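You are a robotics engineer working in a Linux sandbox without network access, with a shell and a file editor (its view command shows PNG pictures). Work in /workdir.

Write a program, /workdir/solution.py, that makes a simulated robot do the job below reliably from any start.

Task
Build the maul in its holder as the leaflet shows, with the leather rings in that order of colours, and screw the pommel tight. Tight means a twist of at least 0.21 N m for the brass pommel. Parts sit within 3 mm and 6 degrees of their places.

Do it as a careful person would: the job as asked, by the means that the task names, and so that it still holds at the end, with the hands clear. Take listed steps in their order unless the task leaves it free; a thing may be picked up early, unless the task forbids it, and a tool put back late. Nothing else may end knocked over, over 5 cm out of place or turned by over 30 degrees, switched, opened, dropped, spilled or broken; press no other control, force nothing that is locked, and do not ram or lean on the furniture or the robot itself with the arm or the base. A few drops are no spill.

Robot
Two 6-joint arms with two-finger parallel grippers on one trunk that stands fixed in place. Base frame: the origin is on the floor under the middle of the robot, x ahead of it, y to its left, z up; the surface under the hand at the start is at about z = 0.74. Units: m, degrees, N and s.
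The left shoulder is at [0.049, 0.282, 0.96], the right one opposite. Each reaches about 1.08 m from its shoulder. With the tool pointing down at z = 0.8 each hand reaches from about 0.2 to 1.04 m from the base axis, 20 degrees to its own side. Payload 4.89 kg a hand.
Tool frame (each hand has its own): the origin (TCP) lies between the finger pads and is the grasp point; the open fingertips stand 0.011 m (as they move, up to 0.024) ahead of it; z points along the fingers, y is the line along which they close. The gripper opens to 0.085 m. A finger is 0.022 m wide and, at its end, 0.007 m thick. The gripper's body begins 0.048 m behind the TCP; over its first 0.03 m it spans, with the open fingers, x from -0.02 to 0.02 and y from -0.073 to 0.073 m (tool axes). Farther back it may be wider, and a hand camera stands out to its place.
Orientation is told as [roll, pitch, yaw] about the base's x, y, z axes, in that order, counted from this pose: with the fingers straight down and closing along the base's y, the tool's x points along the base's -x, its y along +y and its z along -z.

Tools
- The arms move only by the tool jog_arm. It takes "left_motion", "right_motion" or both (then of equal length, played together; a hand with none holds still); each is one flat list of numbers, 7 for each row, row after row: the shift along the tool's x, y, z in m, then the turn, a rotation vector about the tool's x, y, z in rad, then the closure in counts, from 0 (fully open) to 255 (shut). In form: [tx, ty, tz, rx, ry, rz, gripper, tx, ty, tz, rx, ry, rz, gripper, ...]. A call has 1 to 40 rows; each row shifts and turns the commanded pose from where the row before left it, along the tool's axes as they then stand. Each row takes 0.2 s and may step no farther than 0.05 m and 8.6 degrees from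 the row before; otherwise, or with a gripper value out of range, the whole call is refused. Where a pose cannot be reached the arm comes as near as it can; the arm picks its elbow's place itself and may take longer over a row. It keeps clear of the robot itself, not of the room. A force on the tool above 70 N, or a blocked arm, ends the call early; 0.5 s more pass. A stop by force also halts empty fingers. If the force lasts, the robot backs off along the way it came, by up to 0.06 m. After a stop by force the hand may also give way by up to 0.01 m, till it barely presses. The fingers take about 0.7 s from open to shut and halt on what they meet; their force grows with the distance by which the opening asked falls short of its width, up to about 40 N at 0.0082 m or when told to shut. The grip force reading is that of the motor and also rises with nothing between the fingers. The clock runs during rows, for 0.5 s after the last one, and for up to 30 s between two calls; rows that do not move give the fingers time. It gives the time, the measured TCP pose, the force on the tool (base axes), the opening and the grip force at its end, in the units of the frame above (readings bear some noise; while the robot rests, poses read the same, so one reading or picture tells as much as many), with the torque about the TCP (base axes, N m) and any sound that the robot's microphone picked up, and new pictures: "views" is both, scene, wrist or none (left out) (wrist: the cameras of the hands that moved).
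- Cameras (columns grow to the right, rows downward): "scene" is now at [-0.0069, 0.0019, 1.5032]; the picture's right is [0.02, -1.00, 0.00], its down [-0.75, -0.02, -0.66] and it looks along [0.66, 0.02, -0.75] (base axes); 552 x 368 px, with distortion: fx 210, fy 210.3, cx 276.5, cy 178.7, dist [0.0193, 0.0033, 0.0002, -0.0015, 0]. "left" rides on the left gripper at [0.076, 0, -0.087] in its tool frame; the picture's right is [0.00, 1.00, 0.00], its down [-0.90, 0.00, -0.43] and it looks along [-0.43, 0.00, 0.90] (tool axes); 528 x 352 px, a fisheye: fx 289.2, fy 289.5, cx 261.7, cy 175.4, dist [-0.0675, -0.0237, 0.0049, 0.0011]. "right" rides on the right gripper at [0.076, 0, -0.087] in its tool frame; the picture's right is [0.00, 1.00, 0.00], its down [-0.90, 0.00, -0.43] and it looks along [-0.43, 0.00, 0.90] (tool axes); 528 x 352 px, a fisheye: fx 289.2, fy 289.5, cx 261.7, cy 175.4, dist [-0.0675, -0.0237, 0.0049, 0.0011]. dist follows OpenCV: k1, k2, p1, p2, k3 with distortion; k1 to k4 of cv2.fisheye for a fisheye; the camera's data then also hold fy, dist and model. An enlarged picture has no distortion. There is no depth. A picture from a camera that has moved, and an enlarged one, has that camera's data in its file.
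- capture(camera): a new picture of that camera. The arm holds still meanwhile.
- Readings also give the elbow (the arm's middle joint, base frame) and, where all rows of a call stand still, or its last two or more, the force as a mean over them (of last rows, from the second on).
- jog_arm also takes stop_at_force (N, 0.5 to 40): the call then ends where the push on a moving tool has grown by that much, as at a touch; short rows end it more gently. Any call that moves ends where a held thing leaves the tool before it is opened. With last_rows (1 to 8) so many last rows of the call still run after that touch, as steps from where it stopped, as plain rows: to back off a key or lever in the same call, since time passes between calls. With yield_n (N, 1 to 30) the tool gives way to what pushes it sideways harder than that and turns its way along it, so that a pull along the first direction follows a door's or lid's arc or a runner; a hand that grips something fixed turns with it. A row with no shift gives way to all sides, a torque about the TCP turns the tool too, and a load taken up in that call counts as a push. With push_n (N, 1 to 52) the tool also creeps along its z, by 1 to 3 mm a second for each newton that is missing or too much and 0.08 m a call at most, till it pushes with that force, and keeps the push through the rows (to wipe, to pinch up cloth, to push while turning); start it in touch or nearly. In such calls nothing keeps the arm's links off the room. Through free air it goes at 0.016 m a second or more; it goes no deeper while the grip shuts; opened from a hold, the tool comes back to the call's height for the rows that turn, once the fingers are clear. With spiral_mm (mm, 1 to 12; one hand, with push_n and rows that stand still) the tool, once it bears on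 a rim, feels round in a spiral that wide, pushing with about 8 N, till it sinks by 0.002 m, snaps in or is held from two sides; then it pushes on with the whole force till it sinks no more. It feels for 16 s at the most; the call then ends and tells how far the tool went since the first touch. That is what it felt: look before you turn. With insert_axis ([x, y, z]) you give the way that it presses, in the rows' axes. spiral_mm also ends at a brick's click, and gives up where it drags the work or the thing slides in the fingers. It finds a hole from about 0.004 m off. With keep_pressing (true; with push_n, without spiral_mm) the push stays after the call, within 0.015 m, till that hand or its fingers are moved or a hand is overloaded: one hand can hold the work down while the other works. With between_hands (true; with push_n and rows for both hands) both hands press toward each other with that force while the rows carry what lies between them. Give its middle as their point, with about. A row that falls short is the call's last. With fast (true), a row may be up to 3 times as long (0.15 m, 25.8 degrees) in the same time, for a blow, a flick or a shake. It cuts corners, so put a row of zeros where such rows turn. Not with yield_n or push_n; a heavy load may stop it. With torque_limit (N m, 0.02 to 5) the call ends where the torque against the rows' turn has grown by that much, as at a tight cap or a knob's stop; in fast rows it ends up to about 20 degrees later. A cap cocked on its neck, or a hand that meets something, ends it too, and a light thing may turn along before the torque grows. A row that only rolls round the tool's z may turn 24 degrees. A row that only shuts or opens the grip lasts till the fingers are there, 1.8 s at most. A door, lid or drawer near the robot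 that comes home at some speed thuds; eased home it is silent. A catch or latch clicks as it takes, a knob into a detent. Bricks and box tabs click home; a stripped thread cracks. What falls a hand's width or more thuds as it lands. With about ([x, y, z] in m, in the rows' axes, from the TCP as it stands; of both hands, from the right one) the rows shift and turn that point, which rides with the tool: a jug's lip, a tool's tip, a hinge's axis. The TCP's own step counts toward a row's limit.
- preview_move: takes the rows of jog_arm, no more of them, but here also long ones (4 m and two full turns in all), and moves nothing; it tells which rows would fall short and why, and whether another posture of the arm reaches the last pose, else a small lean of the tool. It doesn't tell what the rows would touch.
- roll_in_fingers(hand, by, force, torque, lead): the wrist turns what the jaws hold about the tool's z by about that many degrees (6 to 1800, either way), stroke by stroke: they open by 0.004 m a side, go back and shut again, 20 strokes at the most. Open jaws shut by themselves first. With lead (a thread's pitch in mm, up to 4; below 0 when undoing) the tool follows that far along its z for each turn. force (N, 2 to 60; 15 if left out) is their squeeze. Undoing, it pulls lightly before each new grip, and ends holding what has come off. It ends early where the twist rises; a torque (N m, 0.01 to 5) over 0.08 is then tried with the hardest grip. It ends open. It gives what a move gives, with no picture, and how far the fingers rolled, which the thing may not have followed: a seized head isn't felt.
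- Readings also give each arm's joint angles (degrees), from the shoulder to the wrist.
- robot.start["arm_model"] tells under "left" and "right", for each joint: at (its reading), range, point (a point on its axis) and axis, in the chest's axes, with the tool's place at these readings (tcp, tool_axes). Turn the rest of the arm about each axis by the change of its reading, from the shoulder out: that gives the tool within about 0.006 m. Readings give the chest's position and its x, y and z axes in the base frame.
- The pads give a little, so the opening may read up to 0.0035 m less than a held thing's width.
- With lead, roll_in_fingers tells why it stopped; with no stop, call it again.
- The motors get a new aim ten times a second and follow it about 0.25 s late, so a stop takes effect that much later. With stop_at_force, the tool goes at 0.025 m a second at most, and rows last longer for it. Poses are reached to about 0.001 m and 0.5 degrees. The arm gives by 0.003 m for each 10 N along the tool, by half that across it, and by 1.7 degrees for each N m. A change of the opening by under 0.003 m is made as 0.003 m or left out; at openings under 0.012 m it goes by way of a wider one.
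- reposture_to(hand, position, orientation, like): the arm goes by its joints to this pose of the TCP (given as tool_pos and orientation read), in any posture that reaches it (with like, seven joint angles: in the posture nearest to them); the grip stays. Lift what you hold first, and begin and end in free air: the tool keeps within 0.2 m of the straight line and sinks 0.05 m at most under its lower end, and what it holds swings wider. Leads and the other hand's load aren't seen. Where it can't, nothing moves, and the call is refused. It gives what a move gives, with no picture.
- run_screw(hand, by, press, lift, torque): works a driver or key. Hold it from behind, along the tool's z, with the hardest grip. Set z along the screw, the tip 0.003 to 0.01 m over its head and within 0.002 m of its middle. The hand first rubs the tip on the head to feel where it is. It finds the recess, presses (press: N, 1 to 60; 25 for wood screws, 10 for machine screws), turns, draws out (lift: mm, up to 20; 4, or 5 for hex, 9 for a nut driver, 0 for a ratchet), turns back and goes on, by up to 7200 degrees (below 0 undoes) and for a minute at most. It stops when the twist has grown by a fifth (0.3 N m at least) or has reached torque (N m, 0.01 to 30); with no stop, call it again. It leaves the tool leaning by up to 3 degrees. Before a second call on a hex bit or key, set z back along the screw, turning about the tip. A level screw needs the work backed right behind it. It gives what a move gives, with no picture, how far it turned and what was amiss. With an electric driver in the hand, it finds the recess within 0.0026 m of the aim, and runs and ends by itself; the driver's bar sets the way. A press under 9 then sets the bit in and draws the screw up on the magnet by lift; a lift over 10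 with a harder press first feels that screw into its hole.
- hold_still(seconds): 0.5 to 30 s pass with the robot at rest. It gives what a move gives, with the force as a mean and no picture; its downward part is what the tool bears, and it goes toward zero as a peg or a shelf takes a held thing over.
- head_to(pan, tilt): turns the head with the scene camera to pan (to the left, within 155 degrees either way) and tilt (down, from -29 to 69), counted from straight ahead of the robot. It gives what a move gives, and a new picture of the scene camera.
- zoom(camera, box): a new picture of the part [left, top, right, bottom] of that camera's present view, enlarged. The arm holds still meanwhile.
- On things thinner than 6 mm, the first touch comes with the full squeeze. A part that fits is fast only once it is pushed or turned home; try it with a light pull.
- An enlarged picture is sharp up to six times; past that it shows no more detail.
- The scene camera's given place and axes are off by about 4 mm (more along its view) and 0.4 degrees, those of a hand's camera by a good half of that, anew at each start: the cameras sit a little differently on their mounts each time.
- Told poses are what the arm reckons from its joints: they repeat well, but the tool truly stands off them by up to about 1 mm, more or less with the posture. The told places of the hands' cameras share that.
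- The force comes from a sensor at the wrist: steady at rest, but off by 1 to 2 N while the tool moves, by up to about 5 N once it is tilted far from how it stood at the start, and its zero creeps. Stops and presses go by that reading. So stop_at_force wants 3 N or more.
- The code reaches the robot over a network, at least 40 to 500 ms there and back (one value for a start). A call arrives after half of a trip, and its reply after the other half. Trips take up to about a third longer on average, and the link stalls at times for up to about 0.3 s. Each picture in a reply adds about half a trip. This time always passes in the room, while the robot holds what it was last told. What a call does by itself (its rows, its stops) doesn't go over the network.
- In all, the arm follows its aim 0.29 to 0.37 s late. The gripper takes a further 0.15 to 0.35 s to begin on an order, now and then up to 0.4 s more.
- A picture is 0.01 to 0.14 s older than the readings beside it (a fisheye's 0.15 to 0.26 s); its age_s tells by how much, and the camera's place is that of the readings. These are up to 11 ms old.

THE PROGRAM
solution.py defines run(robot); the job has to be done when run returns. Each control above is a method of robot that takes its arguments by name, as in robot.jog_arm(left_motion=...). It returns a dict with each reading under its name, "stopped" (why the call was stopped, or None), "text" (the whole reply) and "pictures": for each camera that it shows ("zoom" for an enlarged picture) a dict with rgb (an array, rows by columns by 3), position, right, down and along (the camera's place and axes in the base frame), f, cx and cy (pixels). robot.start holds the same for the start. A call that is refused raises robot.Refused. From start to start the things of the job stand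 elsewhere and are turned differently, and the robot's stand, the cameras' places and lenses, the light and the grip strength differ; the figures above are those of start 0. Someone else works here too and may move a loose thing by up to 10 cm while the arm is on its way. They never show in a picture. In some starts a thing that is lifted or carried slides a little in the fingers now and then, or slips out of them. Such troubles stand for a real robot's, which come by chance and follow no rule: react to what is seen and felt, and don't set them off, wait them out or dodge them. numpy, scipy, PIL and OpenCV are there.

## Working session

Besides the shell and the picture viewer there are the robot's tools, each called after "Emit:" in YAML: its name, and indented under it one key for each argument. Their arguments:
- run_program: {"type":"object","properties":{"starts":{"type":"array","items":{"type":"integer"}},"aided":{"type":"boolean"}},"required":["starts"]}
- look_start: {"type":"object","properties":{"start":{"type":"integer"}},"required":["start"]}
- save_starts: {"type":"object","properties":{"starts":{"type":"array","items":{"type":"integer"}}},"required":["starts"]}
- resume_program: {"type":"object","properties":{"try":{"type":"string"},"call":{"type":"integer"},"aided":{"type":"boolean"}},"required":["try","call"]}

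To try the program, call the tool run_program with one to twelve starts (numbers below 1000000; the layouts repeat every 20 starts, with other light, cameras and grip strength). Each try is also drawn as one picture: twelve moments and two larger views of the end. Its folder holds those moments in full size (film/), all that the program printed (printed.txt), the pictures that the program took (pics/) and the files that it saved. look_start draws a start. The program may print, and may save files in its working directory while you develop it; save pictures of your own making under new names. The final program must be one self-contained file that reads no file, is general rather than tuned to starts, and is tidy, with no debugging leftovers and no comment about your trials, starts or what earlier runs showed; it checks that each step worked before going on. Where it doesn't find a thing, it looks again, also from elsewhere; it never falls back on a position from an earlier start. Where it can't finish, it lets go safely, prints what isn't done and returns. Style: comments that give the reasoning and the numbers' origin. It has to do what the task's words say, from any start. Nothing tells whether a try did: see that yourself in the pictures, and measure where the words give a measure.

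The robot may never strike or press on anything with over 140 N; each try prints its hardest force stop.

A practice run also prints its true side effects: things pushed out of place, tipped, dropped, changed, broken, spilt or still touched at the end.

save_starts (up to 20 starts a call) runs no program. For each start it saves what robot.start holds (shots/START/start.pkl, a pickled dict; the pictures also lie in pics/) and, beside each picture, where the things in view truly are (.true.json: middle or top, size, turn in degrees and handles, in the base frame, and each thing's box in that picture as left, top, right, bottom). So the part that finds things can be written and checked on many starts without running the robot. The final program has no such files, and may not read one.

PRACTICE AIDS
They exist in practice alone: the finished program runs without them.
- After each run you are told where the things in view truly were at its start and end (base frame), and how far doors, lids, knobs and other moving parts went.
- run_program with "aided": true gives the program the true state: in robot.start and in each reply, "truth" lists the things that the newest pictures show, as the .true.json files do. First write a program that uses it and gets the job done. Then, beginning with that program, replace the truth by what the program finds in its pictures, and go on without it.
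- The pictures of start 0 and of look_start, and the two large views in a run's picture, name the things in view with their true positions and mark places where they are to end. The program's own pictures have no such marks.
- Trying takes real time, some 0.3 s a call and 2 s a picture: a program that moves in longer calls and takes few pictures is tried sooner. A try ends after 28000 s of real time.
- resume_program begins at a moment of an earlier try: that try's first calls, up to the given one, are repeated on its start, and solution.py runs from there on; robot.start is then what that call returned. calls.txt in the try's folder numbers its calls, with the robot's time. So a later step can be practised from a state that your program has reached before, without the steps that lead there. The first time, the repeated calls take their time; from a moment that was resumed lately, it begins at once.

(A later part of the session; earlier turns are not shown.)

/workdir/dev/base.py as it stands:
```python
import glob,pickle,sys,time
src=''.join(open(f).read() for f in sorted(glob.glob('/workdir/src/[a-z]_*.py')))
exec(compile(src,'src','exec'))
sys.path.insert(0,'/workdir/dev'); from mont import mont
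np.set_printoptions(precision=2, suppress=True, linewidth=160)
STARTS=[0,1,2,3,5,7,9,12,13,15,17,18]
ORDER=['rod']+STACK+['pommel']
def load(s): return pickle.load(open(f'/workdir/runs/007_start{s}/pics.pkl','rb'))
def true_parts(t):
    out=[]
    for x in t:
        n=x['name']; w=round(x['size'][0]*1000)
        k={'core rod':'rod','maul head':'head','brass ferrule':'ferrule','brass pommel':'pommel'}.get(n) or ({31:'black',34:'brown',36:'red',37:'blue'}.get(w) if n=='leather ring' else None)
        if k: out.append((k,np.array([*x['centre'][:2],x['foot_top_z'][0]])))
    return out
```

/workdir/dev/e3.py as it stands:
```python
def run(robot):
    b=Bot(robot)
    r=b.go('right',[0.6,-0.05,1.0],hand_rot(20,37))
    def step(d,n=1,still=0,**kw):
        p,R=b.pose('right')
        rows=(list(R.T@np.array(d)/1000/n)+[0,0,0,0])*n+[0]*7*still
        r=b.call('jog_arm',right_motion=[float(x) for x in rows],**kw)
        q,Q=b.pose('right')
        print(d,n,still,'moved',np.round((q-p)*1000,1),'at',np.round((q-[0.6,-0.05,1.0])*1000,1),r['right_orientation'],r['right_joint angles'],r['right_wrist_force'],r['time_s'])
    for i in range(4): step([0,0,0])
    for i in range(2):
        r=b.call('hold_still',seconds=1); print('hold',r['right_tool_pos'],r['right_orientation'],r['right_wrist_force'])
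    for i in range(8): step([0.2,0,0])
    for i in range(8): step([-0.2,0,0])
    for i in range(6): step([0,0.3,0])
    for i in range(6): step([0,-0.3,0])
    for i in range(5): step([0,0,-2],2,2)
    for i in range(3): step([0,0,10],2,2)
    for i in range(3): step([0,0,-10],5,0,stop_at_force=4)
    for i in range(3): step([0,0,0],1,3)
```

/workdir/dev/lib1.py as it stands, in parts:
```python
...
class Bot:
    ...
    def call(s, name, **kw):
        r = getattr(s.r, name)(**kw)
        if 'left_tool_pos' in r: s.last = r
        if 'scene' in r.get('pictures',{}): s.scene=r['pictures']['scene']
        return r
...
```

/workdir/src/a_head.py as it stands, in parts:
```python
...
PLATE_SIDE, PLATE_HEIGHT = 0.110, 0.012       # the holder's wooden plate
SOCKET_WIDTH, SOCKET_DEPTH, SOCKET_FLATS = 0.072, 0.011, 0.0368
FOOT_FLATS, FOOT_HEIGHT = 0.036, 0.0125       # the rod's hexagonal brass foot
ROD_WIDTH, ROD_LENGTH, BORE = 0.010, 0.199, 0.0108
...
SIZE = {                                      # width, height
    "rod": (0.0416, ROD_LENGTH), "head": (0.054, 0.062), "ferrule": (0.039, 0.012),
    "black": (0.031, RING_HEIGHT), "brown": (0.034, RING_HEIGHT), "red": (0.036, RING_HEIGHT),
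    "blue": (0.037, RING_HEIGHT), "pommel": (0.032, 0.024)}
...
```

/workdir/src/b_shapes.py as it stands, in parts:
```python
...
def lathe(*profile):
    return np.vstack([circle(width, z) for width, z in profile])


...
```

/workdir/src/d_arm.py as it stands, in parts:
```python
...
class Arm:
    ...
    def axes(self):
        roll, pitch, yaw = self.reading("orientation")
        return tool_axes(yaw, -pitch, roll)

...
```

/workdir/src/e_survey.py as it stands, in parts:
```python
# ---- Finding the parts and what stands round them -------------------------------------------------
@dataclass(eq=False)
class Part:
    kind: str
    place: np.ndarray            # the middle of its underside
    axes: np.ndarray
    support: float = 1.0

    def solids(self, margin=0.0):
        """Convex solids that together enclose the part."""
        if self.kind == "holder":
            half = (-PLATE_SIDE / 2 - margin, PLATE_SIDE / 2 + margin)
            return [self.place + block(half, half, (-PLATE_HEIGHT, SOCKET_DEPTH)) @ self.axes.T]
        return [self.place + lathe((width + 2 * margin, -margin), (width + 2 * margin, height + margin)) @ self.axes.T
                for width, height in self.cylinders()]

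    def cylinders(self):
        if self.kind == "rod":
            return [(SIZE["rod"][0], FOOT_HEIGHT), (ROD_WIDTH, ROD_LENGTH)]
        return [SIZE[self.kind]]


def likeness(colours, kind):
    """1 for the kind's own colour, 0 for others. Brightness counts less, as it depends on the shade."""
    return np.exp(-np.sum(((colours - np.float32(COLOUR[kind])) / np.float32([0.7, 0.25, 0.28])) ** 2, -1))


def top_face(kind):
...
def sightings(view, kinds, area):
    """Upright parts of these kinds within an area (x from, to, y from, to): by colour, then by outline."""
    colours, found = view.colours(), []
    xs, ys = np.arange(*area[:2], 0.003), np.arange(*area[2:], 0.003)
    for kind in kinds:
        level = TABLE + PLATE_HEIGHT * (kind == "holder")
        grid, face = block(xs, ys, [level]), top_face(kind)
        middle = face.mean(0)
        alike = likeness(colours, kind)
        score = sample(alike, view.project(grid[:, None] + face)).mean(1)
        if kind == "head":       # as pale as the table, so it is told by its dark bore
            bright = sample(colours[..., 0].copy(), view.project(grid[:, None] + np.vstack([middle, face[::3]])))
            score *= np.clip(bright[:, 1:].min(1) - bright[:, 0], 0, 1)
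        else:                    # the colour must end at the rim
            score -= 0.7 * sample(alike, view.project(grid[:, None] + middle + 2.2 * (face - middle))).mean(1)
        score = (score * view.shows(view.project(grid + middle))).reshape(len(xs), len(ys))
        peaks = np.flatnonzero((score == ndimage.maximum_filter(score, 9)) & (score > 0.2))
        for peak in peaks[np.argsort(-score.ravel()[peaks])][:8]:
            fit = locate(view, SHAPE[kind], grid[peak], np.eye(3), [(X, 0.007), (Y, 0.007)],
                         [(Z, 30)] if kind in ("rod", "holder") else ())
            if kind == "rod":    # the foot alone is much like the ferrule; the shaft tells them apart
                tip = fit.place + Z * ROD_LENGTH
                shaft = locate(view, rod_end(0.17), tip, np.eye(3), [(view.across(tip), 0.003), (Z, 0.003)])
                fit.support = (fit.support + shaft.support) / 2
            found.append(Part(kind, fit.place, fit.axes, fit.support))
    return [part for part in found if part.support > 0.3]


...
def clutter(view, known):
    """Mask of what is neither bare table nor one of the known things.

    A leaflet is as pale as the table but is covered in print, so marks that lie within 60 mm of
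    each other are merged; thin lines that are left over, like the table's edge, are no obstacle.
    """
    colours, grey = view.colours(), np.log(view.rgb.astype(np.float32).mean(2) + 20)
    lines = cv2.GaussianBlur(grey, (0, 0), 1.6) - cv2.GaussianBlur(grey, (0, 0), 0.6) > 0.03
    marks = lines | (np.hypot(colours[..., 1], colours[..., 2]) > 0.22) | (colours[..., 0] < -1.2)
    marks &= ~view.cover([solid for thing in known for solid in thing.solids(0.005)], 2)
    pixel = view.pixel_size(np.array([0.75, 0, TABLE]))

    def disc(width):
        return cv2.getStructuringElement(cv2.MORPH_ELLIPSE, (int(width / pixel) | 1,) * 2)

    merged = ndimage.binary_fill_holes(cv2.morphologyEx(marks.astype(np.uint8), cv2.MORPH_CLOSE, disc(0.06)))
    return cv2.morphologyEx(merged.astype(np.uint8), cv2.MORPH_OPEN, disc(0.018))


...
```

```bash
cd /workdir; python3 - <<'E'
import pickle,numpy as np
for s in range(20):
    d=pickle.load(open(f'/workdir/shots/{s}/start.pkl','rb')); print(s,d['left_tool_pos'],d['right_tool_pos'],d['left_orientation'][2],d['right_orientation'][2],end=' | ' if s%2==0 else '\n')
p='/workdir/src/e_survey.py'; s=open(p).read()
a=s.index('@dataclass(eq=False)'); b=s.index('def likeness')
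part='''@dataclass(eq=False)
class Part:
    kind: str
    place: np.ndarray            # the middle of its underside
    axes: np.ndarray
    support: float = 1.0

    def cylinders(self):
        """Width, bottom and top of the cylinders that enclose it."""
        if self.kind == "holder":
            return [(PLATE_SIDE * np.sqrt(2), -PLATE_HEIGHT, 0), (SOCKET_WIDTH, 0, SOCKET_DEPTH)]
        if self.kind == "rod":
            return [(SIZE["rod"][0], 0, FOOT_HEIGHT), (ROD_WIDTH, 0, ROD_LENGTH)]
        return [(SIZE[self.kind][0], 0, SIZE[self.kind][1])]

    def solids(self, margin=0.0):
        return [self.place + lathe((width + 2 * margin, low - margin), (width + 2 * margin, top + margin)) @ self.axes.T
                for width, low, top in self.cylinders()]

    def distance(self, points):
        x, y, z = ((points - self.place) @ self.axes).T
        return np.min([np.hypot(np.maximum(np.hypot(x, y) - width / 2, 0), z - np.clip(z, low, top))
                       for width, low, top in self.cylinders()], axis=0)


'''
s=s[:a]+s[b:]
s=s.replace("return [part for part in found if part.support > 0.3]","# A whole part bears out 0.8 or more; most drawings and other kits' things stay under 0.65.\n    return [part for part in found if part.support > 0.65]")
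s=s.replace("& (score > 0.2))","& (score > 0.25))")
s=s.replace('''    def disc(width):
        return cv2.getStructuringElement(cv2.MORPH_ELLIPSE, (int(width / pixel) | 1,) * 2)

    merged = ndimage.binary_fill_holes(cv2.morphologyEx(marks.astype(np.uint8), cv2.MORPH_CLOSE, disc(0.06)))
    return cv2.morphologyEx(merged.astype(np.uint8), cv2.MORPH_OPEN, disc(0.018))''','''    def oval(width, height):
        return cv2.getStructuringElement(cv2.MORPH_ELLIPSE, (int(width / pixel) | 1, int(height / pixel) | 1))

    merged = ndimage.binary_fill_holes(cv2.morphologyEx(marks.astype(np.uint8), cv2.MORPH_CLOSE, oval(0.08, 0.025)))
    return cv2.morphologyEx(merged.astype(np.uint8), cv2.MORPH_OPEN, oval(0.018, 0.018))''')
s=s.replace("so marks that lie within 60 mm of\n    each other are merged;","so marks that lie near\n    each other are merged;")
open(p,'w').write(s)
p='/workdir/src/b_shapes.py'; s=open(p).read()
s=s.rstrip('\n')+'\n\n\n'+part
open(p,'w').write(s)
E
sed -i "s/,'false',.*,round(time.time()-t0,1))/,'false',[(p.kind,round(p.support,2)) for p in seen if not good(p) and not any(span(q,p.place)<0.025 for k,q in tp)],round(time.time()-t0,1))/" dev/s3.py; python3 dev/s3.py
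```

```text
0 [0.5524, 0.2456, 1.0203] [0.6865, -0.3677, 1.0786] 0.2 0.1 | 1 [0.6448, 0.2658, 1.0619] [0.6852, -0.2568, 1.0309] 0.0 0.0
2 [0.6172, 0.3763, 1.0832] [0.5512, -0.0997, 1.0051] -0.1 0.0 | 3 [0.5555, 0.0739, 1.0786] [0.5375, -0.3777, 1.0677] 0.0 0.1
4 [0.6852, 0.2129, 1.0118] [0.7168, -0.2983, 0.9952] 0.1 0.0 | 5 [0.5044, 0.2454, 1.0791] [0.5844, -0.2869, 1.0387] 0.0 0.1
6 [0.5509, 0.2765, 0.9958] [0.6889, -0.2497, 1.0317] -0.1 0.1 | 7 [0.559, 0.0415, 1.0392] [0.6087, -0.4099, 1.0906] 0.0 0.0
8 [0.6853, 0.2309, 0.9959] [0.5896, -0.358, 1.0501] 0.1 0.0 | 9 [0.6708, 0.2612, 1.0501] [0.5821, -0.2245, 1.0081] 0.0 0.0
10 [0.5239, 0.1991, 1.0186] [0.5858, -0.2896, 1.0401] 0.0 0.0 | 11 [0.4892, 0.3372, 1.0461] [0.5439, -0.1347, 1.0685] 0.0 0.0
12 [0.6778, 0.4109, 1.0496] [0.5628, -0.2269, 1.0391] 0.0 0.0 | 13 [0.5459, 0.1262, 0.9841] [0.5397, -0.3108, 1.0134] 0.1 0.0
14 [0.6419, 0.3039, 1.0087] [0.7099, -0.267, 1.0146] 0.0 -0.1 | 15 [0.5462, 0.1239, 0.9877] [0.5683, -0.2865, 1.0419] 0.0 0.0
16 [0.6953, 0.3455, 1.0156] [0.5596, -0.2777, 1.0417] 0.0 -0.1 | 17 [0.5772, 0.1739, 1.0216] [0.6345, -0.2241, 1.0916] -0.1 0.1
18 [0.6139, 0.3002, 1.0223] [0.6173, -0.2853, 0.9879] 0.0 0.0 | 19 [0.5512, 0.103, 1.0854] [0.5697, -0.3624, 1.0392] 0.0 0.0
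0 14 wrong [] low [] false [] 3.8
1 14 wrong [] low [] false [('pommel', 0.9)] 3.7
2 14 wrong [] low [] false [] 3.6
3 13 wrong [] low [] false [] 3.8
5 14 wrong [] low [('black', 0.68)] false [] 3.8
7 14 wrong [] low [] false [] 3.1
9 14 wrong [] low [] false [('pommel', 0.66)] 4.0
12 14 wrong [] low [] false [('pommel', 0.73), ('pommel', 0.71)] 4.0
13 14 wrong [] low [] false [('pommel', 0.68)] 3.6
15 14 wrong [] low [] false [('black', 0.66), ('pommel', 0.68)] 4.0
17 14 wrong [] low [] false [] 3.4
18 14 wrong [] low [] false [] 3.4
0.1827397346496582
```

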